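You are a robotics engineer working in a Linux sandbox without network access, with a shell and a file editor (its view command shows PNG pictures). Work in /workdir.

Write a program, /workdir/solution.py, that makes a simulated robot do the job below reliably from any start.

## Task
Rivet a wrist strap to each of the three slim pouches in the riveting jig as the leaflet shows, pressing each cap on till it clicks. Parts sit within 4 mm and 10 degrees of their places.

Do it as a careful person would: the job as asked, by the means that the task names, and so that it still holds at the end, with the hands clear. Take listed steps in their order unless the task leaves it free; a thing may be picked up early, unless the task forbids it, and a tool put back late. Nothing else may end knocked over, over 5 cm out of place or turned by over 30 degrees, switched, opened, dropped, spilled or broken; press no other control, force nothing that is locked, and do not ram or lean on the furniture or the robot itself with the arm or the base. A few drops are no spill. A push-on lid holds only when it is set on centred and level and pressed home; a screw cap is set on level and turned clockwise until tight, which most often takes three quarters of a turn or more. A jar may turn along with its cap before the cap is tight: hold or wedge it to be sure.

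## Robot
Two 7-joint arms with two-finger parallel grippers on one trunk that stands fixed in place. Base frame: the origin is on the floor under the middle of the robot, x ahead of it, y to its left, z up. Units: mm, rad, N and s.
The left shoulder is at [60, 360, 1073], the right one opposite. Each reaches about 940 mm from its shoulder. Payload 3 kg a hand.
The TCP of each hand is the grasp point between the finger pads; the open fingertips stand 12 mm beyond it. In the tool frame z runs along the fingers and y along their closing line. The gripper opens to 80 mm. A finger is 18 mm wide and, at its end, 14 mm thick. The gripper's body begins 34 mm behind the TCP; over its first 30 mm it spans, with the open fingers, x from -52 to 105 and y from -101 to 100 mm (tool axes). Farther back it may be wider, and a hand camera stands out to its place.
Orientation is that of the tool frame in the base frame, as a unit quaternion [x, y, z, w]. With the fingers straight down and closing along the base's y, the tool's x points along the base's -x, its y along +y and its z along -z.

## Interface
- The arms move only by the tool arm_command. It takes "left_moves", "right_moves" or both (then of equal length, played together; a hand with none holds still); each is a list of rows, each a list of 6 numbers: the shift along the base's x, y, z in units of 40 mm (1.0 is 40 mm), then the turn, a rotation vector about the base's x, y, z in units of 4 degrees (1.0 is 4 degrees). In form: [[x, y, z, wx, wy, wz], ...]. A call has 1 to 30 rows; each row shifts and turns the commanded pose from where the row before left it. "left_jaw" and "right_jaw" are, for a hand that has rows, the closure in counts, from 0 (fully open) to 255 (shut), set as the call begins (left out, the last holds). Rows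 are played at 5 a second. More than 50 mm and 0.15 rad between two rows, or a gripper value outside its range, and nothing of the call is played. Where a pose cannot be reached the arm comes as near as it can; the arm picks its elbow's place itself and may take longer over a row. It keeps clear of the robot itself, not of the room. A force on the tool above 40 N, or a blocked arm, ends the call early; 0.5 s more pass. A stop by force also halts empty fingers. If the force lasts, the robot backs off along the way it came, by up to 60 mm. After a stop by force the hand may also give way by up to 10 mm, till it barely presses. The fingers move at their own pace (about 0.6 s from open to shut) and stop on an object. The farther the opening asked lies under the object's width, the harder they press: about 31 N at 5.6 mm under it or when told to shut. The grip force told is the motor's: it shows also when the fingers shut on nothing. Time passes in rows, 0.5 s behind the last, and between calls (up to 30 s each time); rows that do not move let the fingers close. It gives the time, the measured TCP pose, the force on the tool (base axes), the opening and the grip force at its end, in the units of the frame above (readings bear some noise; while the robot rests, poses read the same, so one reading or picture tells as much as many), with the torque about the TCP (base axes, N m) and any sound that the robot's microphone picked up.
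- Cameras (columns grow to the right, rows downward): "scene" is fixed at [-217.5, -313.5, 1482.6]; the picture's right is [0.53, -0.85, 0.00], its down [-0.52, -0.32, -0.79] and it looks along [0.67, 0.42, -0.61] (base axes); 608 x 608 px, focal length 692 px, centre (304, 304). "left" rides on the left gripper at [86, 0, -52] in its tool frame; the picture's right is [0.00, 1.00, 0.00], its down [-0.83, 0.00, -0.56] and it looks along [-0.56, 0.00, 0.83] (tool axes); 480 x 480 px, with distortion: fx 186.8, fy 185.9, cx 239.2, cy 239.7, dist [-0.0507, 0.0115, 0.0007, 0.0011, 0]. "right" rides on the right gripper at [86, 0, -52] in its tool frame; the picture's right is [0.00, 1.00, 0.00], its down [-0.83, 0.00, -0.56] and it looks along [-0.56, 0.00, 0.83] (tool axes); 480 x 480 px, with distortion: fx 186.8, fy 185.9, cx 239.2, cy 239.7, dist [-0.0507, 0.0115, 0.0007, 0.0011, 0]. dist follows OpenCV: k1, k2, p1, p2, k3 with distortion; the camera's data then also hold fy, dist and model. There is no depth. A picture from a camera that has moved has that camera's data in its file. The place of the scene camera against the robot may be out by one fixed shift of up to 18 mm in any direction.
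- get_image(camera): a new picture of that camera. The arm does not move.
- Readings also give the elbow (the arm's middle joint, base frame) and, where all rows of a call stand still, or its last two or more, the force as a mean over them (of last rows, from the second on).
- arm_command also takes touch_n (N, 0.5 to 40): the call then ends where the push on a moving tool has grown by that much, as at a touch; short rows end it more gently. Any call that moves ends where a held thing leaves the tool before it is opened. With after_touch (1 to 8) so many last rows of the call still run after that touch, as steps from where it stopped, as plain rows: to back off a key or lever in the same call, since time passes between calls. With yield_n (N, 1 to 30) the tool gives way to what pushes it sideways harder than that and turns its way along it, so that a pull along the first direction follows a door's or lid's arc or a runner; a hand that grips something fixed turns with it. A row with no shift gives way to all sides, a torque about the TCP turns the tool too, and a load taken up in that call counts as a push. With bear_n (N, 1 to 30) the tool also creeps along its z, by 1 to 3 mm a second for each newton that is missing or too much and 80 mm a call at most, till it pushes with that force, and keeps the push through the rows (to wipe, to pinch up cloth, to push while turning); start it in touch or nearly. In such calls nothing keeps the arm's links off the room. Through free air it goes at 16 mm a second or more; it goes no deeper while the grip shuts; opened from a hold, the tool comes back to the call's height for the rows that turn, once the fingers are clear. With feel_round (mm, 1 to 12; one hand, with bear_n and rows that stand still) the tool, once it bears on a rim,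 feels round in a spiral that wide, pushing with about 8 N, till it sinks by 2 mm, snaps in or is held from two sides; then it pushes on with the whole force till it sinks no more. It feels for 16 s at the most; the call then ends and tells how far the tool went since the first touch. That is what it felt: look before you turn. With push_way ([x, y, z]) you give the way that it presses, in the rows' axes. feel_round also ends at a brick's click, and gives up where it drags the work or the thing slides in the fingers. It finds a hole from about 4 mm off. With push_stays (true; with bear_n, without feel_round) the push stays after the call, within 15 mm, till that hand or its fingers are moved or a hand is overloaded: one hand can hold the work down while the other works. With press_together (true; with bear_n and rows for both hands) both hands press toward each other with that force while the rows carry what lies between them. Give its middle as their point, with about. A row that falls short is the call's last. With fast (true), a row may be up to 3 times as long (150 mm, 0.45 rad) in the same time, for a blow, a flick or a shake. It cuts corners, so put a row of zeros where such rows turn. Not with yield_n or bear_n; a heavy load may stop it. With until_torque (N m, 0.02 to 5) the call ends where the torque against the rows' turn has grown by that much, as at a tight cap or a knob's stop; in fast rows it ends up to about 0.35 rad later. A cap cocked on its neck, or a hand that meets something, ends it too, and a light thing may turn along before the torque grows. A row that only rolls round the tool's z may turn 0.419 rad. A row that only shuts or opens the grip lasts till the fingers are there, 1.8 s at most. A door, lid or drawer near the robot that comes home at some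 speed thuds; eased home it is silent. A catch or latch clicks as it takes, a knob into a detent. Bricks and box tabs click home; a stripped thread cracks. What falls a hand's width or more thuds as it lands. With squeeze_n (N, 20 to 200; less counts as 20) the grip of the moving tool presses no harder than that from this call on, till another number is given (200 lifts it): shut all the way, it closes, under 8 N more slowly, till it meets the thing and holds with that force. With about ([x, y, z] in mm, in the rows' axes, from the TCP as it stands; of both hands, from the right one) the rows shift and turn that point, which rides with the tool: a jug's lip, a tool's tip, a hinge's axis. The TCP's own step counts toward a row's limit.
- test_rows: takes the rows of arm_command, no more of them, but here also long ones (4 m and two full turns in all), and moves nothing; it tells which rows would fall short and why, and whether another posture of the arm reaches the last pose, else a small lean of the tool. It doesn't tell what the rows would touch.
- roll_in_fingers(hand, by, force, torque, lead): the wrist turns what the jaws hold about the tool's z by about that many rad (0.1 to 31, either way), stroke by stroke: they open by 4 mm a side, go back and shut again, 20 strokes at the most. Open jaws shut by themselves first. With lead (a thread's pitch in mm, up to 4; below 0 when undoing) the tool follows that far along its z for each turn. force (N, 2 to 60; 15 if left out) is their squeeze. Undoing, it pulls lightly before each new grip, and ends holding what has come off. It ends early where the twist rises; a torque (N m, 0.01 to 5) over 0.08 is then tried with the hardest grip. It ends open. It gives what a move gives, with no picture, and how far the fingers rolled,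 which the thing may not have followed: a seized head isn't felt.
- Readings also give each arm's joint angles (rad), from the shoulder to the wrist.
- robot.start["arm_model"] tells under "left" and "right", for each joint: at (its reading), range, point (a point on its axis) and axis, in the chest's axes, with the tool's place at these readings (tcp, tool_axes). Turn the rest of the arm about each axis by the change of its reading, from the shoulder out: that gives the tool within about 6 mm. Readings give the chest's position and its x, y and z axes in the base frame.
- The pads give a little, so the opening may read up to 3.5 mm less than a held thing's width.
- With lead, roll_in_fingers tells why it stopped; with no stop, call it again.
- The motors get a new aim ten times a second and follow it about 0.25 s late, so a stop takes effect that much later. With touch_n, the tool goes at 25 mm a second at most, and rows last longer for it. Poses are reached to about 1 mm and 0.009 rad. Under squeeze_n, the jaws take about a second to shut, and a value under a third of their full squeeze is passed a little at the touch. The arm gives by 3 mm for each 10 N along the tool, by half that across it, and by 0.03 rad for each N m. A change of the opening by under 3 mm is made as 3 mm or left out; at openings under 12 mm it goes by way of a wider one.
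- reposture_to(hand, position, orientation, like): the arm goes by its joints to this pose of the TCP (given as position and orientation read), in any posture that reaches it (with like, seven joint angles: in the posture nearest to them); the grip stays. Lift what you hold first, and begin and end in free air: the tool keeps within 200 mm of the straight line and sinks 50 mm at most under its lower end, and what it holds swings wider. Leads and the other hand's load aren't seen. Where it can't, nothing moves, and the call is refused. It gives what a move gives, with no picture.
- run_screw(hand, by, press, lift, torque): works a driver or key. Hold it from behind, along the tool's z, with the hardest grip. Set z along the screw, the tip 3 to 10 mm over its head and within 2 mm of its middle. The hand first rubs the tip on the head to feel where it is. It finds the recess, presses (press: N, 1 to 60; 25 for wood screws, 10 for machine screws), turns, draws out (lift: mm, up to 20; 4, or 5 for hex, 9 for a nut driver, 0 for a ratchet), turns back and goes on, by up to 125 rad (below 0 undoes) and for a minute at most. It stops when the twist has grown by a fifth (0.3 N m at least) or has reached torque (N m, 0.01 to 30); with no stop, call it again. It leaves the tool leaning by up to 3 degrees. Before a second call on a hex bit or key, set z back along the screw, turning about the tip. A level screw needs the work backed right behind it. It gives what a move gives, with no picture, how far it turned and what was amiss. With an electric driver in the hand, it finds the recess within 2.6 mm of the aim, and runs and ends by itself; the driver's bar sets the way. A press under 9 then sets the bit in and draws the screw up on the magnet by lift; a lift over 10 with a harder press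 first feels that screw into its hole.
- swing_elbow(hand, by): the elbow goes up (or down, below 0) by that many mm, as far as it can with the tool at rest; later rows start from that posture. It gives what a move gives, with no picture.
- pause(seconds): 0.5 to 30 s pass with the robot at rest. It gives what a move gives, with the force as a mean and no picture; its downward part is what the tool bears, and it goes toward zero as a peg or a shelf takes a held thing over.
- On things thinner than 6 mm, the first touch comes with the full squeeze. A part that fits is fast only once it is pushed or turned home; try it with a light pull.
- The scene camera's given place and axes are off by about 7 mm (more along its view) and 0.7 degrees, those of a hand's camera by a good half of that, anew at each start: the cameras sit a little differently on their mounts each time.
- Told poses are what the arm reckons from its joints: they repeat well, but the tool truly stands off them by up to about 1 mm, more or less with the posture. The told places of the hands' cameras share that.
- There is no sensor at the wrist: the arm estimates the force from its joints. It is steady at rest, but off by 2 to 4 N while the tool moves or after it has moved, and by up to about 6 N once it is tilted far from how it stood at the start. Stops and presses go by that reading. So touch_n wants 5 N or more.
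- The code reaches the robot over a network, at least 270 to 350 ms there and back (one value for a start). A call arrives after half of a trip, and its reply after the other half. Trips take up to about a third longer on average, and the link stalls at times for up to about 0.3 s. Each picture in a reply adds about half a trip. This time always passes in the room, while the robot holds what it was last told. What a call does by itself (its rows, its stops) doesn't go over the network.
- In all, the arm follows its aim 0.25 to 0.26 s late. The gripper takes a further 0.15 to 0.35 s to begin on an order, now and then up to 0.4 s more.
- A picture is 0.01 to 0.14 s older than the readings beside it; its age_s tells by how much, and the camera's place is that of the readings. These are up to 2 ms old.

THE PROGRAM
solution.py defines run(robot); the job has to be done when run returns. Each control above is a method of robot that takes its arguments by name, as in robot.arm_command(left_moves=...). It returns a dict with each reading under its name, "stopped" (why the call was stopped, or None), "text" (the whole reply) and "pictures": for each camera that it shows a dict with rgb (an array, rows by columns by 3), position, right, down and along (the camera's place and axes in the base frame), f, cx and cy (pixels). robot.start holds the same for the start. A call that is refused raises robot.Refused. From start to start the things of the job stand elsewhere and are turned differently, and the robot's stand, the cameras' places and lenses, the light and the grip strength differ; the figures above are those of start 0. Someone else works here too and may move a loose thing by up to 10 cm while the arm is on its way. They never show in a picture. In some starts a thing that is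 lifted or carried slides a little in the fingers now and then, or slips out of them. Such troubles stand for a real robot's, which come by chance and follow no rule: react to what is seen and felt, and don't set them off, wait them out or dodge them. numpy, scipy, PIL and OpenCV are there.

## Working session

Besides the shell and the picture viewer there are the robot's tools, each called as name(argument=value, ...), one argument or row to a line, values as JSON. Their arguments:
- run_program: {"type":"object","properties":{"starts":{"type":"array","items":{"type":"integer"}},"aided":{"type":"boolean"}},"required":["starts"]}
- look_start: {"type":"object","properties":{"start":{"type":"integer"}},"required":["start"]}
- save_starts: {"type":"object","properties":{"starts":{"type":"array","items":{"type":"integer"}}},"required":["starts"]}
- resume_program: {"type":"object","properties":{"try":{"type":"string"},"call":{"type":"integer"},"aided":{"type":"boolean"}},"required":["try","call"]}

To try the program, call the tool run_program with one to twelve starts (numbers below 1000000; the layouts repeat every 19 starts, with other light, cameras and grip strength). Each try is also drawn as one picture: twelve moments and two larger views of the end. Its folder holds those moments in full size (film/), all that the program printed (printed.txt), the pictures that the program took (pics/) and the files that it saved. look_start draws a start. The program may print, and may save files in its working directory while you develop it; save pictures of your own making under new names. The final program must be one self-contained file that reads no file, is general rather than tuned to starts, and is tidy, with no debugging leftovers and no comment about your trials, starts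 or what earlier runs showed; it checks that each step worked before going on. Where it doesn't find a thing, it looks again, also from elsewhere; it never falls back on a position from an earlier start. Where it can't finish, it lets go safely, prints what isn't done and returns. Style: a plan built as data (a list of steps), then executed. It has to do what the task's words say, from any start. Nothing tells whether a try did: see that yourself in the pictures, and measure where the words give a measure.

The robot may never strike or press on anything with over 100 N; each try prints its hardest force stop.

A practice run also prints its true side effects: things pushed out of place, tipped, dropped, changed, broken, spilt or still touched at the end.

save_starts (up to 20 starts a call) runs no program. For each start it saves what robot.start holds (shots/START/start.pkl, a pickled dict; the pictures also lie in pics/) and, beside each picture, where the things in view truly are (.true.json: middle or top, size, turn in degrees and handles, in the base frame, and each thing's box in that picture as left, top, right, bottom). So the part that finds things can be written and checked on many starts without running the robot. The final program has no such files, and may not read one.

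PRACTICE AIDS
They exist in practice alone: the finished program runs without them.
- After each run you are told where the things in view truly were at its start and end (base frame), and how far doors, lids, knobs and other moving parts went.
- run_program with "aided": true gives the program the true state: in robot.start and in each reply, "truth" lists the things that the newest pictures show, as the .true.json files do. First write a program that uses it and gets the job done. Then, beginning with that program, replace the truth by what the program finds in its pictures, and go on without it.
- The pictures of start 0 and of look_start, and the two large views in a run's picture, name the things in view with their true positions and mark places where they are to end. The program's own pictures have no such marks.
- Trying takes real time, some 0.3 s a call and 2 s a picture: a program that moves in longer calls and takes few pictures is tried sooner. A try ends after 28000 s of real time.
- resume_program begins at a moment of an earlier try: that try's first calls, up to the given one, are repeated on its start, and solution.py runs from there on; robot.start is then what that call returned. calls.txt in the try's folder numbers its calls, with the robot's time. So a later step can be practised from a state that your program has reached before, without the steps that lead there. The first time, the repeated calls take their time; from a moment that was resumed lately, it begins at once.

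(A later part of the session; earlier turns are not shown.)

```bash
cd /workdir; cat src/h_job.py
```

```text
# ---------------------------------------------------------------- the work

PARKED = (330.0, 560.0, 1000.0)
OVERVIEWS = ((380, 165), (380, 400), (380, -80))
CALIBRATION_VIEWS = (((-85, 0, 200), 0, 0), ((-60, 30, 120), -30, 15), ((-110, -30, 110), 30, 0))
LEFT_VIEWS = ((-110, 260, 280), (-110, 460, 280))
RIGHT_VIEWS = ((-190, -60, 170), (-180, -240, 170), (-180, -410, 170), (0, -410, 170), (0, -260, 170))
BOARD_VIEWS = ((-140, 70, 200), (-140, -70, 200), (-20, 0, 200))
LIKELY = 0.4
SWEEPS = 3
FIRM = 6.5
PROBES = np.array([turn(0, 0, 137.5 * k) @ (0.5 * math.sqrt(k), 0, 0) for k in range(10)])
GLINT_SHIFT = np.array([0.4, 0.2])

Fitting = namedtuple('Fitting', 'seat lookout swoop shape spread doubt least edge snug stride rounds rise seen play')
Fitting.__doc__ = """How a part goes into the jig, where its `seat` is this high over the table. It is held at
`lookout` from there, which it comes down to from `swoop` higher, and measured by its `shape`, with this `spread`,
this `doubt` of its height and at `least` this support. Off centre it lands on an `edge` this high over the seat;
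within `snug` it is in. `stride` scales the probes, of which there are so many `rounds`. The open fingers
`rise`; then it must be `seen` with this support within `play` of its place."""
FITTINGS = {
    'post': Fitting(CUP_FLOOR, (0, 0, 23), 0, lambda eye, opening: head_shape(eye), FLAT, 1.0, 0.3,
                    2.5, 1.5, 1.6, 3, 25, 0.35, 1.5),
    'pouch': Fitting(PLATE[2], (17, 0, 29), 0, gripped_flap_shape, (2, 1, 0.7, FIXED, 1, 1.5), 0.01, 0.55,
                     12.5, 3.0, 1.0, 1, 30, 0.35, 2.5),
    'tab': Fitting(PLATE[2] + FLAP_TOP, (0, -20, 22), 18, lambda eye, opening: tab_shape(eye), (1, 1, FIXED, FIXED, 4, 2), 0.4, 0.35,
                   8.7, 2.5, 1.0, 3, 25, 0.2, 2.5),
    'cap': Fitting(CAP_RESTING, (4, 0, 18), 0, lambda eye, opening: gripped_cap_shape(eye), FLAT, 0.5, 0.5,
                   2.8, 1.2, 1.0, 3, 16, 0.6, 2.0),
}


def around(name):
    """Places of the camera, from a spot on the table, for seeing a part that lies near it."""
    return np.array([(x, y, 260 if name == 'pouch' else 170) for x, y in ((-110, 60), (-110, -60), (-10, -60), (-10, 60))], float)


def parked(hand):
    return np.array([PARKED[0], PARKED[1] * hand.side, PARKED[2], 0, 0])


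class Job:
    """The steps of the plan and what they share. `done` holds the results of the steps so far."""

    def __init__(self, robot):
        self.left, self.right = self.hands = Hand(robot, 'left'), Hand(robot, 'right')
        self.active, self.room = None, None
        self.done, self.clicks_before = {}, {}
        self.lost, self.unsure, self.sweeps = [], [], Counter()

    @property
    def clicks(self):
        return self.left.clicks + self.right.clicks

    # ------------------------------------------------------------ moving

    def park(self, hand):
        goal = parked(hand)
        if self.room:
            self.follow(hand, self.room.route(hand, goal, hand.opening, hand.load, hand.part))
        else:
            x, y, z, yaw, tilt = hand.pose
            hand.go((min(x, 380), y, max(z, PARKED[2]), yaw, tilt), goal)
        self.active = None

    def follow(self, hand, way, opening=None):
        """Go along a way; slowly, and minding any touch, where it runs close to the leaflet or the wall."""
        for goal in way:
            poses = np.linspace(hand.pose, goal, 2 + int(apart(hand.pose, goal) / 20))
            gaps = self.room.gaps(hand, poses, hand.opening, hand.load, only_tall=True)
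            for tight, run in itertools.groupby(zip(np.minimum(gaps[:-1], gaps[1:]) < 16, poses[1:]), lambda piece: piece[0]):
                options = {'step': 5, 'touch_n': 10} if tight else {'step': 20 if hand.part else 45}
                hand.go(list(run)[-1][1], opening=opening, **options)

    def travel(self, hand, goal, opening=None):
        """Go to a pose, with the other hand out of the way. An arm that has wound itself up is unwound."""
        if self.active not in (None, hand):
            self.park(self.active)
        for last in (False, True):
            if hand.twisted:
                self.park(hand)
                hand.untwist()
            self.active = hand
            try:
                return self.follow(hand, self.room.route(hand, goal, max(hand.opening, opening or 0), hand.load, hand.part), opening)
            except Trouble:
                if last or hand.dropped or not hand.twisted:
                    raise

    def hands_for(self, place):
        """Both hands, the handier one first."""
        return sorted(self.hands, key=lambda hand: apart(hand.shoulder, place) - 120 * (hand is self.active))

    def anvil(self, station):
        return self.room.jig @ level(ANVIL_X, ANVIL_YS[station], ANVIL_TOP)

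    def able(self, station):
        """The hands that can work at a station."""
        return [hand for hand in self.hands if reach_margin(hand, np.r_[apply(self.anvil(station), (70, 0, 0)), 0, 0]) > 25]

    # ------------------------------------------------------------ looking

    def find_jig(self):
        for hand in self.hands:
            self.park(hand)
        for x, y in OVERVIEWS:
            self.left.go((x, y, PARKED[2], 0, 0))
            view = self.left.look()
            view.mount = NOMINAL_MOUNT @ nudge(locate_fingers(view).x)
            for found in spot_jig(view):
                self.room, self.active = Room(found.frame), self.left
                return
        raise Trouble('the jig is not in sight')

    def calibrate_camera(self, name):
        """The left hand also fixes the jig's place; the right one is then made to agree with it."""
        hand, views = getattr(self, name), []
        for (x, y, z), yaw, tilt in CALIBRATION_VIEWS:
            place = apply(self.room.jig, (x, y * hand.side - 70 * (hand is self.right), z))
            self.travel(hand, camera_pose(place, yaw * hand.side, tilt), OPEN)
            views.append(hand.look())
        found = calibrate(hand, views, self.room.jig)
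        note('calibrated', name, found.frame[:3, 3], found.support)
        if found.support < 0.45:
            raise Trouble(f'the {name} camera does not make out the jig')
        if hand is self.left:
            self.room.jig = found.frame
        else:
            shift = self.room.jig[:3, 3] - found.frame[:3, 3]
            hand.offset, hand.bias = hand.offset + shift, hand.bias + shift

    def glance(self, hand, pose, opening):
        """A list with the picture from a pose; it is empty if the hand does not get there."""
        try:
            self.travel(hand, pose, opening)
        except Trouble as trouble:
            note('glance', trouble)
            return []
        return [hand.look()]

    def look_over(self, places):
        """Pictures from above these places, or from as near to them as a hand gets."""
        views = []
        for place in places:
            for back, hand in itertools.product((0, 40, 80, 120, 160), self.hands_for(place)):
                pose = camera_pose(place - (back, 0, 0), 0)
                if self.room.allows(hand, pose, OPEN, tall=25):
                    views += self.glance(hand, pose, OPEN)
                    break
        return views

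    def look_closely(self, place, height, backs, count):
        """Up to so many pictures of a place, each from another side."""
        for hand in self.hands_for(place):
            poses, rays = [], []
            for back, yaw in itertools.product(backs, (0, 45, -45, 90, -90, 20, -20)):
                ray = turn(0, 0, yaw) @ (-back, 0, height)
                pose = camera_pose(place + ray, yaw)
                if len(poses) < count and all(unit(ray) @ other < 0.9 for other in rays) \
                        and not behind_leaflet(place + ray, place, self.room.jig) and self.room.allows(hand, pose, 30, low=8):
                    poses.append(pose)
                    rays.append(unit(ray))
            if poses:
                break
        return [view for pose in poses for view in self.glance(hand, pose, 30)]

    def examine(self, name, guess, views=(), least=None):
        """The frame of a part whose mark is near a guess, or None if there is none. Where the given
        pictures leave a doubt, closer ones are taken."""
        kind = KINDS[name]
        views = best_views(views, guess[:3, 3], 3)
        if len(views) > 1 and name == 'post':
            found = kind.settle(views, guess)
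            if found.support > 0.6 and lean_of(found.frame) < 1:
                return found.frame
        views = self.look_closely(guess[:3, 3], kind.height, kind.backs, kind.views)
        found = kind.settle(views, guess) if views else Found(guess, 0)
        note('examined', name, guess[:3, 3], '->', found.frame[:3, 3], round(yaw_of(found.frame)), round(lean_of(found.frame)), found.support)
        return found.frame if found.support >= (least or kind.least) else None

    def missing(self, name):
        return max(0, len(ANVIL_YS) - sum(part.kind == name and not part.doubted for part in self.room.parts))

    def gather(self, name, views):
        """Examine what looks like a part of this kind in the pictures, till none is missing."""
        def is_new(mark):
            return all(apart(mark, footprint(part)[:3, 3]) > 8 for part in self.room.parts if part.kind == name)

        for guess, _ in KINDS[name].spot(views, self.room)[:self.missing(name) + 6]:
            place = self.examine(name, guess, views) if self.missing(name) and is_new(guess[:3, 3]) else None
            if place is not None and is_new(apply(place, KINDS[name].mark)):
                self.room.parts.append(Part(name, place))
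                lay(self.room, self.room.parts[-1], place)

    def find_pouches(self):
        self.gather('pouch', self.look_over(apply(self.room.jig, LEFT_VIEWS)))

    def find_small_parts(self):
        room = self.room
        views = self.look_over(apply(room.jig, RIGHT_VIEWS))
        room.board = locate_board(views, room.jig)
        if room.board is None:
            raise Trouble('the board is not in sight')
        for y in BOARD_ROWS:
            room.parts += [Part('tab', room.board @ level(TAB_X, y, TAB_Z)), Part('cap', room.board @ level(CAP_X, y, CAP_Z))]
        self.gather('post', views)

    def follow_board(self):
        """Find the board anew. If it has moved, so has all that lies on it; tells whether it has."""
        room = self.room
        board = locate_board(self.look_over(room.board[:3, 3] + np.array(BOARD_VIEWS)), room.jig)
        note('board', board is not None and (board - room.board)[:3, 3])
        if board is None or apart(board[:3, 3], room.board[:3, 3]) < 3 and abs(yaw_of(board) - yaw_of(room.board)) < 2:
            return False
        for part in filter(room.on_board, room.parts):
            part.frame = board @ inverse(room.board) @ part.frame
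        room.board = board
        return True

    def scan(self, name, places):
        """Look for a missing part from these places. A pouch may first have to be pushed over."""
        views = self.look_over(places)
        self.gather(name, views)
        for place, _ in spot_standing(views, self.room)[:1] if name == 'pouch' and self.missing(name) else ():
            choice = choose_sweep(self.room, self.hands_for(place[:3, 3]), place)
            note('sweep', place[:3, 3], yaw_of(place), choice and choice[1:])
            if choice:
                hand, start, end = choice
                self.travel(hand, raised(start, 30), 0)
                hand.move(start, end, raised(end, 30), step=5, touch_n=8)
                self.gather(name, self.look_over(place[:3, 3] + around(name)))

    def search(self, name, last=None):
        """Look for a part that is missing: round where it last was, then all over the table."""
        if self.missing(name) and last is not None:
            self.scan(name, np.r_[last[:2], self.room.table] + around(name))
        if self.missing(name) and self.sweeps[name] < SWEEPS:
            self.sweeps[name] += 1
            self.scan(name, apply(self.room.jig, [(x, y, around(name)[0, 2]) for y in span(560, -400, -160) for x in (-180, 0)]))

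    def lose(self, part):
        self.room.parts.remove(part)
        self.lost.append(part)

    def find_again(self, part, least=None):
        """Take a closer look at where a part should be. Tells whether it is there."""
        place = self.examine(part.kind, footprint(part), least=least)
        if place is None:
            self.lose(part)
        else:
            lay(self.room, part, place)
        return place is not None

    # ------------------------------------------------------------ handling

    def pick(self, part, hand, grip):
        """Look at the part once more from above the grip, then take it and lift it."""
        room, kind, before = self.room, KINDS[part.kind], part.frame
        hover = room.way_out(hand, grip.pose, grip.opening, (), part)[-1]
        self.travel(hand, hover, grip.opening)
        upright = lean_of(part.frame) < 10
        found = locate([hand.look()], kind.shape, part.frame, kind.spread if upright else (0.7, 0.7, 0.7, FIXED, FIXED, FIXED), 4 * upright)
        if found.support >= LIKELY:
            part.frame = found.frame
        elif room.on_board(part) and self.follow_board():
            raise Trouble('the board has been moved')
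        elif self.find_again(part) and apart(part.position, before[:3, 3]) < 3 and part.frame[:3, 2] @ before[:3, 2] > 0.97:
            part.frame = frame(part.position, before[:3, :3]) if part.kind in ('post', 'cap') else part.frame
            self.travel(hand, hover, grip.opening)
        else:
            raise Trouble(f'a {part.kind} was no longer where it had been')
        change = part.frame @ inverse(before)
        pose = np.r_[apply(change, grip.pose[:3])[:2], grip.pose[2], grip.pose[3] + yaw_of(change), grip.pose[4]]
        way = room.way_out(hand, pose, grip.opening, (), part)
        part.spent.append((hand, pose))
        part.doubted = len(part.spent) > 1
        if not way:
            raise Trouble(f'no room round the {part.kind}')
        hand.move(*way[::-1], step=5, touch_n=8)
        if hand.short_of(pose) > 2.5:
            raise Trouble(f'the fingers met something beside the {part.kind}')
        if not pose[4] and pose[2] - FINGERTIP < room.floor(pose[:3], part) + 1.5:
            hand.move(raised(pose, -3), step=1, touch_n=5)
        hand.set_jaws(0 if part.kind == 'post' else grip.width - FIRM, 4)
        if abs(hand.opening - grip.width) > 2 + 0.03 * grip.width and not (grip.grade and max(2, grip.width - 4.5) < hand.opening < grip.width + 10):
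            hand.set_jaws(grip.opening)
            self.follow(hand, way[1:])
            self.find_again(part)
            raise Trouble(f'the fingers did not get the {part.kind}')
        hand.take(part, grip, kind.centre)
        part.spent, part.doubted = [], False
        self.follow(hand, (room.way_out(hand, hand.pose, hand.opening, hand.load, part) or way)[1:])

    def release(self, hand, place, rise=25):
        """Open the fingers and draw them up from the part, which should now lie at this place."""
        part = hand.give_up()
        part.frame = place
        hand.set_jaws(hand.grip.opening + 2)
        hand.go(withdrawn(hand.pose, rise), step=8)
        return part

    def set_down(self, hand, able):
        """Put what the hand holds on a free spot and see how it came to lie."""
        pose, rest = choose_rest(self.room, hand, self.hands_for(hand.pose), able)
        self.travel(hand, raised(pose, 25))
        hand.move(raised(pose, -6), step=1.5, touch_n=6)
        self.find_again(self.release(hand, rest))

    def slide(self, part, hand, pose, shift):
        """Press on a part with the shut fingers and draw it along."""
        part.spent.append((hand, pose))
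        self.travel(hand, raised(pose, 10), 0)
        hand.set_jaws(0)
        hand.move(raised(pose, -8), step=1.5, touch_n=5)
        hand.move(hand.pose + shift, step=3, bear_n=7)
        hand.go(raised(hand.pose, 20), step=8)
        part.frame = frame(shift[:3]) @ part.frame
        self.find_again(part)

    def loose(self, name, station, doubted=False):
        """The loose parts of a kind, the nearest to a station first; if some lie on the jig, only these."""
        parts = [part for part in self.room.parts if (part.kind, part.state, part.doubted) == (name, 'loose', doubted)]
        in_the_way = [part for part in parts if (np.abs(apply(inverse(self.room.jig), part.position)[:2]) < PLATE[:2]).all()]
        return sorted(in_the_way or parts, key=lambda part: apart(part.position, self.anvil(station)[:3, 3]))

    def choose(self, parts, station):
        """The part that is easiest to get for a station, with its hand and grip; else None."""
        for limit, part in itertools.product((5, 15, math.inf), parts):
            choice = choose_grip(self.room, part, self.hands_for(part.position), self.able(station), limit, part.spent)
            if choice:
                return (part, *choice)
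        return None

    def make_room(self, part, station):
        """Slide a part that cannot be taken where it lies, or else doubt it. The board would slide along with it."""
        slides = part.kind != 'post' and len(part.spent) < 3 and not self.room.on_board(part)
        choice = slides and choose_slide(self.room, part, self.hands_for(part.position), self.able(station))
        note('slide', part.kind, part.position, choice and choice[1:])
        if choice:
            self.slide(part, *choice)
        else:
            part.doubted = True

    def fetch(self, name, station):
        """Get a part of this kind into a hand, gripped as the jig needs it."""
        for _ in range(8):
            self.recover()
            if not self.loose(name, station):
                self.search(name)
            parts = self.loose(name, station)
            choice = self.choose(parts or self.loose(name, station, True), station)
            if choice:
                part, hand, grip = choice
                note('grip', name, part.position, hand.name, grip)
                self.pick(part, hand, grip)
                if grip.grade == 0:
                    return hand
                self.set_down(hand, self.able(station))
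            elif parts:
                self.make_room(parts[0], station)
            else:
                break
        raise Trouble(f'no {name} can be got at')

    def undo(self, name, station):
        """Note that a part has to be fitted anew."""
        part = self.done.pop((name, station))
        part.state = 'loose'
        self.unsure.append(part)

    def recover(self):
        """Clear up after trouble: put down what is still in the fingers and look for what is gone."""
        for hand in self.hands:
            if hand.dropped:
                self.lose(hand.give_up())
            elif hand.part:
                self.set_down(hand, self.hands)
        while self.unsure:
            self.find_again(self.unsure.pop())
        while self.lost:
            part = self.lost.pop()
            self.search(part.kind, footprint(part)[:3, 3])

    # ------------------------------------------------------------ assembling

    def over(self, hand, place):
        """The pose that brings the held part's origin to a place, square to the jig."""
        twist = wrap(yaw_of(hand.tool @ hand.held) - hand.pose[3]) if hand.part.kind in ('pouch', 'tab') else 0
        return pose_at(place, hand.held[:3, 3], yaw_of(self.room.jig) - twist)

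    def remeasure(self, hand, view, fitting, height_known):
        """Find in a picture how the part sits in the fingers. The picture gives only the line on
        which it lies; unless its height is known, take the point nearest to where it was thought to be."""
        guess = view.tool @ hand.held
        found = locate([view], lambda eye: fitting.shape(eye, view.opening), guess, fitting.spread, 3)
        if found.support < fitting.least:
            raise Trouble(f'the {hand.part.kind} does not sit in the fingers as it should')
        ray = found.frame[:3, 3] - view.camera[:3, 3]
        weighted = ray / np.square((0.5, 0.5, 0.01 if height_known else fitting.doubt))
        found.frame[:3, 3] -= ray * (weighted @ (found.frame - guess)[:3, 3]) / (weighted @ ray)
        hand.held = inverse(view.tool) @ found.frame

    def height_over(self, hand, place):
        """How far the held part, where the fingers have it, is above this height."""
        height = hand.pose[2] - inverse(hand.held)[2, 3] - place[2]
        note('height', hand.part.kind, round(height, 1), 'off', apply(hand.tool, hand.held[:3, 3])[:2] - place[:2], hand.name)
        return height

    def thread(self, hand, seat, fitting):
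        """Lower the held part to its seat; where it lands on an edge, try again close by. Tells whether
        it came down. If not, the touches have shown how high it sits in the fingers."""
        edge, heights = fitting.edge, []
        hand.go(self.over(hand, seat + (0, 0, edge + 8)), step=8)
        for probe in PROBES * fitting.stride:
            hand.go(self.over(hand, seat + probe + (0, 0, max([edge, *heights]) + 3)), step=2)
            hand.move(self.over(hand, seat + probe - (0, 0, 3)), step=1.2, touch_n=5)
            height = self.height_over(hand, seat)
            if fitting.snug <= height < edge - 4:
                hand.move(raised(hand.pose, -edge / 2), step=1, touch_n=7)
                height = self.height_over(hand, seat)
            if height < fitting.snug:
                return True
            heights.append(height)
            hand.go(raised(hand.pose, max(edge, *heights) + 3 - height), step=5)
        hand.go(raised(hand.pose, 8), step=5)
        hand.held[2, 3] += (np.median(heights) - edge) * (fitting.rounds > 1)
        return False

    def leave(self, hand, place, fitting):
        """Let go of the held part and make sure that it lies in its place."""
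        def in_place(found):
            return apart(found[:3, 3], place[:3, 3]) < fitting.play and lean_of(found) < 8 and (
                part.kind in ('post', 'cap') or abs(yaw_of(inverse(place) @ found)) < 6)

        part = self.release(hand, place, fitting.rise)
        found = locate([hand.look()], KINDS[part.kind].shape, place, KINDS[part.kind].spread)
        if not (found.support >= fitting.seen and in_place(found.frame) or self.find_again(part, fitting.seen) and in_place(part.frame)):
            raise Trouble(f'the {part.kind} does not lie in its place')
        part.state = 'fitted'
        return part

    def sight(self, view, name, station):
        """Where in a picture a station takes this part: the anvil's cup, or else the post."""
        anvil = self.anvil(station)
        if name == 'post':
            return locate([view], anvil_shape, anvil, FLAT, 3).frame[:2, 3]
        post = self.done['post', station].frame
        if name != 'pouch':
            low = PLATE[2] + FLAP_TOP + TAB_THICK * (name == 'cap') - CUP_FLOOR
            found = locate([view], lambda eye: stem_shape(eye, low), post, (0.6, 0.6, FIXED, FIXED, FIXED, FIXED), 0, (2.5, 1.5, 1.5))
        elif cup_is_empty(view, anvil):
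            self.undo('post', station)
            raise Trouble('the post is no longer in its anvil')
        else:
            found = locate([view], post_shape, post, FLAT)
        return found.frame[:2, 3] + GLINT_SHIFT

    def fit_part(self, name, station):
        """Fetch a part, measure it in the fingers and against the station, lower it there and leave it."""
        hand, fitting = self.fetch(name, station), FITTINGS[name]
        seat = np.r_[self.anvil(station)[:2, 3], self.room.table + fitting.seat]
        self.clicks_before[station] = self.clicks
        for count in range(fitting.rounds):
            self.travel(hand, self.over(hand, seat + fitting.lookout + (0, 0, fitting.swoop)))
            if fitting.swoop:
                hand.go(self.over(hand, seat + fitting.lookout), step=10)
            view = hand.look()
            seat[:2] = self.sight(view, name, station)
            self.remeasure(hand, view, fitting, count > 0)
            if self.thread(hand, seat, fitting):
                return self.leave(hand, level(*seat, yaw_of(self.room.jig)), fitting)
        raise Trouble(f'the {name} does not go into its place')

    def press_cap(self, station):
        cap = self.done['cap', station]
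        hand = [hand for hand in self.hands_for(cap.position) if hand in self.able(station)][0]
        top = pose_at(cap.position + (0, 0, CAP_PROFILE[-1][1]), (0, 0, FINGERTIP), yaw_of(self.room.jig))
        self.travel(hand, raised(top, 7), 0)
        hand.set_jaws(0)
        hand.move(raised(top, -4), step=1, touch_n=5)
        note('press touch', hand.pose[2] - self.room.table)
        pushed = 0.0
        while self.clicks == self.clicks_before[station] and pushed < 24 and hand.reading('force')[2] < 32:
            hand.send([(0, 0, -1.5 / 40, 0, 0, 0), STILL])
            pushed += 1.5
        note('pressed', self.clicks - self.clicks_before[station], pushed, hand.reading('force'))
        hand.send([(0, 0, (pushed + 16) / 160, 0, 0, 0)] * 4)
        if self.clicks == self.clicks_before[station]:
            self.undo('cap', station)
            raise Trouble('the cap did not click')

    def clear_hands(self):
        if self.active:
            self.park(self.active)
```

```bash
cd /workdir; cat src/a_geometry.py src/d_hand.py src/y_plan.py
```

```text
"""Rivet a wrist strap to each of three pouches in the riveting jig.

The leaflet's order is kept: posts into the anvils, pouches over the posts,
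strap tabs over the posts, caps pressed on. Every part is found and measured
by fitting its outline to the hand cameras' pictures. Lengths are in mm and
angles in degrees.
"""
import copy
import itertools
import math
from collections import Counter, namedtuple

import cv2
import numpy as np
from scipy.spatial.transform import Rotation


# ---------------------------------------------------------------- geometry

def frame(position=(0, 0, 0), axes=None):
    result = np.eye(4)
    result[:3, 3] = position
    if axes is not None:
        result[:3, :3] = axes
    return result


def turn(*vector):
    """Rotation matrix of a rotation vector."""
    return cv2.Rodrigues(np.radians(np.array(vector, float)))[0]


def level(x, y, z, yaw=0.0):
    return frame((x, y, z), turn(0, 0, yaw))


def nudge(six):
    """Frame of a small shift and rotation vector."""
    return frame(six[:3], turn(*six[3:6]))


def inverse(f):
    return frame(-f[:3, :3].T @ f[:3, 3], f[:3, :3].T)


def apply(f, points):
    return np.asarray(points, float) @ f[:3, :3].T + f[:3, 3]


def unit(v):
    return v / np.maximum(np.linalg.norm(v, axis=-1, keepdims=True), 1e-9)


def wrap(angle):
    return (angle + 180.0) % 360.0 - 180.0


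def heading(v):
    return math.degrees(math.atan2(v[1], v[0]))


def yaw_of(f):
    return heading(f[:3, 0])


def lean_of(f):
    """Angle of the frame's z axis from the vertical."""
    return math.degrees(math.acos(np.clip(f[2, 2], -1, 1)))


def apart(a, b):
    """Horizontal distance."""
    return math.hypot(a[0] - b[0], a[1] - b[1])


def span(low, high, step):
    return np.linspace(low, high, int(round((high - low) / step)) + 1)


def corners(low, high):
    return np.array(list(itertools.product(*zip(low, high))), float)


FINGERS_DOWN = np.diag([-1.0, 1.0, -1.0])


def tool_frame(pose):
    """Frame of a pose (x, y, z, yaw, tilt). At yaw 0 the camera is on the
    robot's side of the hand; a positive tilt raises the camera."""
    return frame(pose[:3], turn(0, 0, pose[3]) @ FINGERS_DOWN @ turn(0, pose[4], 0))




# ---------------------------------------------------------------- the hands

class Trouble(Exception):
    """A step did not go as planned and has to be tried anew."""


OPEN = 80.0
STILL = np.zeros(6)
EASY_POSTURE = [-0.64, -0.6, 0.0, 2.8, 0.0, 0.9, -0.64]


class Hand:
    """One arm with its gripper and camera. Poses are (x, y, z, yaw, tilt). `offset` makes the two
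    arms agree on places; `held` is the frame, in the tool's, of the `part` in the fingers."""

    def __init__(self, robot, name):
        self.robot, self.name = robot, name
        self.side = 1 if name == 'left' else -1
        self.shoulder = np.array([60.0, 360.0 * self.side, 1073.0])
        self.mount = NOMINAL_MOUNT
        self.offset, self.bias = np.zeros(3), np.zeros(3)
        self.part, self.grip, self.held = None, None, None
        self.reply, self.clicks = robot.start, 0
        self.angles = np.zeros(2)
        self.adopt_orientation()
        self.setback = self.told_setback(robot.start['pictures'][name])

    def told_setback(self, picture):
        """By how much the told camera is off its drawn place along its view, beyond the arm's own error."""
        along = apply(inverse(self.tool @ NOMINAL_MOUNT), picture['position'])[2]
        return along if abs(along) > 1.5 else 0.0

    def reading(self, what):
        return np.array(self.reply[f'{self.name}_{what}'], float)

    @property
    def tool(self):
        return frame(self.reading('position') + self.bias, Rotation.from_quat(self.reading('orientation')).as_matrix())

    @property
    def pose(self):
        return np.r_[self.tool[:3, 3], self.angles]

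    @property
    def opening(self):
        return float(self.reading('gripper_width'))

    @property
    def load(self):
        return placed(self.held, SOLIDS[self.part.kind]) if self.part else []

    @property
    def dropped(self):
        return self.part is not None and self.opening < max(self.grip.width - 4, self.grip.width / 2)

    @property
    def twisted(self):
        """Whether the upper arm has rolled so far that its joints may run into their ends."""
        return abs(self.reading('joint angles')[2]) > 1.3

    def short_of(self, pose):
        return np.linalg.norm(self.pose[:3] - pose[:3])

    def untwist(self):
        here = {what: self.reading(what).tolist() for what in ('position', 'orientation')}
        self.reply = self.robot.reposture_to(hand=self.name, like=EASY_POSTURE, **here)
        self.adopt_orientation()

    def adopt_orientation(self):
        """Take the measured orientation for the commanded one, as the robot does after a stop."""
        self.aim = self.tool[:3, :3]
        yaw = heading(self.aim[:, 1]) - 90
        upright = turn(0, 0, -yaw) @ self.aim
        self.angles = np.array([self.angles[0] + wrap(yaw - self.angles[0]), -math.degrees(math.asin(upright[0, 2]))])

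    def send(self, rows, opening=None, **options):
        options[f'{self.name}_moves'] = [[float(v) for v in row] for row in rows]
        if opening is not None:
            options[f'{self.name}_jaw'] = int(round(np.clip(255 * (1 - opening / OPEN), 0, 255)))
        self.reply = self.robot.arm_command(**options)
        self.clicks += 'snap' in str(self.reply.get('heard'))
        return self.reply['stopped']

    def move(self, *poses, step=45.0, opening=None, **options):
        """Go through the poses in straight lines. Gives the reason if the robot stopped early."""
        here, axes, plan = self.pose, self.aim, []
        for pose in poses:
            change = np.array(pose, float) - here
            count = max(1, math.ceil(np.linalg.norm(change[:3]) / step), math.ceil(np.linalg.norm(change[3:]) / 7.5))
            for k in range(1, count + 1):
                between = here + change * k / count
                turned = tool_frame(between)[:3, :3]
                spin = Rotation.from_matrix(turned @ axes.T).as_rotvec(degrees=True)
                plan.append((np.r_[change[:3] / count / 40, spin / 4], between[3:], turned))
                axes = turned
            here = here + change
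        for first in range(0, len(plan), 30):
            chunk = plan[first:first + 30]
            stopped = self.send([row for row, _, _ in chunk], opening, **options)
            self.angles, self.aim = chunk[-1][1:]
            if Rotation.from_matrix(self.aim.T @ self.tool[:3, :3]).magnitude() > 0.03:
                self.adopt_orientation()
            if self.part and stopped and 'left the tool' in stopped:
                self.send([STILL] * 3)
            if self.dropped:
                raise Trouble(f'the {self.part.kind} slipped out of the fingers')
            if stopped:
                return stopped
        return None

    def go(self, *poses, **options):
        """A move through free air."""
        stopped = self.move(*poses, **options)
        if not stopped and self.short_of(poses[-1]) > 3:
            stopped = self.send([STILL] * 3)
        if not stopped and 3 < self.short_of(poses[-1]) < 15:
            stopped = self.move(poses[-1], **options)
        if stopped or self.short_of(poses[-1]) > 4:
            raise Trouble(f'the {self.name} arm did not arrive ({stopped or "out of reach"})')

    def set_jaws(self, opening, rows=3):
        self.send([STILL] * rows, opening)

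    def take(self, part, grip, centre):
        """Note that the fingers hold a part; in shutting they have drawn its centre between them."""
        self.part, self.held, part.state = part, inverse(self.tool) @ part.frame, 'held'
        self.grip = grip._replace(width=self.opening)
        self.held[1, 3] -= apply(self.held, centre)[1]

    def give_up(self):
        """Note that the part is no longer held, and give it."""
        part, self.part = self.part, None
        part.frame, part.state = self.tool @ self.held, 'loose'
        return part

    def let_go(self):
        """As a last resort, lower what is still held till it rests, and leave it there."""
        if self.part:
            self.give_up()
            above = self.pose
            self.move(np.r_[above[:2], TABLE_ABOUT, above[3:]], step=4, touch_n=6)
            self.set_jaws(self.grip.opening)
            self.move(raised(above, 20), step=8, touch_n=10)

    def look(self):
        picture = self.robot.get_image(camera=self.name)['pictures'][self.name]
        view = View(picture, self.mount, self.opening)
        view.tool[:3, 3] += self.offset - self.setback * np.array(picture['along'])
        self.bias = view.tool[:3, 3] - self.reading('position')
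        return view


def raised(pose, by):
    return np.array(pose, float) + (0, 0, by, 0, 0)


def pose_at(place, point, yaw, tilt=0.0):
    """The pose that brings a point of the tool's frame to a place."""
    return np.r_[place - apply(tool_frame((0, 0, 0, yaw, tilt)), point), yaw, tilt]


def camera_pose(place, yaw, tilt=0.0):
    return pose_at(place, NOMINAL_MOUNT[:3, 3], yaw, tilt)


def calibrate(hand, views, jig):
    """Fit the camera's mount and the jig's place together. The fingers tie the camera to the
    tool; the jig, seen from several sides, gives the camera's true direction."""
    first = np.median([locate_fingers(view).x for view in views], axis=0)
    for view in views:
        view.mount = NOMINAL_MOUNT @ nudge(first)
    shifts = grid(span(-18, 18, 1), span(-18, 18, 1), [0])
    jig = ranked(best_shift(views, jig_shape, jig @ level(0, 0, 0, yaw), shifts) for yaw in span(-3, 3, 1))[0].frame
    sights = [Sight(view, jig_shape, lambda x, view=view: inverse(view.tool @ NOMINAL_MOUNT @ nudge(x)) @ jig @ level(*x[6:]))
              for view in views]
    sights += [Sight(view, lambda eye, view=view: finger_outline(view.opening),
                     lambda x: inverse(NOMINAL_MOUNT @ nudge(x)), False) for view in views]
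    result = fit(sights, (*first, 0, 0, 0, 0), (3, 3, 3, 1, 1, 1, 8, 8, 4, 3), (6, 4, 3, 2, 1.5, 1.5))
    hand.mount = NOMINAL_MOUNT @ nudge(result.x)
    return Found(jig @ level(*result.x[6:]), min(result.support))


# ---------------------------------------------------------------- the plan

Step = namedtuple('Step', 'key title action arguments needs')
Step.__doc__ = """`key` names the step's result; `needs` is the key of an earlier step."""
STATIONS = {2: 'left', 1: 'middle', 0: 'right'}
TRIES = 6


def fit_step(name, station, title, needs):
    return Step((name, station), title.format(STATIONS[station]), Job.fit_part, (name, station), needs)


PLAN = [
    Step('jig', 'find the jig', Job.find_jig, (), None),
    Step('left camera', 'calibrate the left camera', Job.calibrate_camera, ('left',), 'jig'),
    Step('pouches', 'find the pouches', Job.find_pouches, (), 'left camera'),
    Step('right camera', 'calibrate the right camera', Job.calibrate_camera, ('right',), 'pouches'),
    Step('small parts', 'find the posts, tabs and caps', Job.find_small_parts, (), 'right camera'),
    *[fit_step('post', n, 'set a post into the {} anvil', 'small parts') for n in STATIONS],
    *[fit_step('pouch', n, 'lay a pouch over the {} post', ('post', n)) for n in STATIONS],
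    *[fit_step('tab', n, 'lay a strap tab over the {} post', ('pouch', n)) for n in STATIONS],
    *[step for n in STATIONS for step in (
        fit_step('cap', n, 'set a cap on the {} post', ('tab', n)),
        Step(('rivet', n), f'press the {STATIONS[n]} cap till it clicks', Job.press_cap, (n,), ('cap', n)))],
    Step('clear', 'clear the hands', Job.clear_hands, (), None),
]


def next_step(job, failures):
    """The first step that can be done now. One that has failed three times waits for the others."""
    ready = [step for step in PLAN if step.key not in job.done and failures[step.key] < TRIES and step.needs in (None, *job.done)]
    return min(ready, key=lambda step: failures[step.key] // 3, default=None)


def attempt(job, robot, step):
    """Do a step; tells whether it worked."""
    job.done.pop('clear', None)
    try:
        job.recover()
        job.done[step.key] = step.action(job, *step.arguments)
    except (Trouble, robot.Refused, ValueError, cv2.error) as trouble:
        print(f'{step.title}: {trouble}')
    return step.key in job.done


def run(robot):
    job, failures = Job(robot), Counter()
    while step := next_step(job, failures):
        failures[step.key] += not attempt(job, robot, step)
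    for hand in job.hands:
        hand.let_go()
    undone = [step.title for step in PLAN if step.key not in job.done]
    print('Not done: ' + '; '.join(undone) if undone else 'All three straps are riveted.')
```

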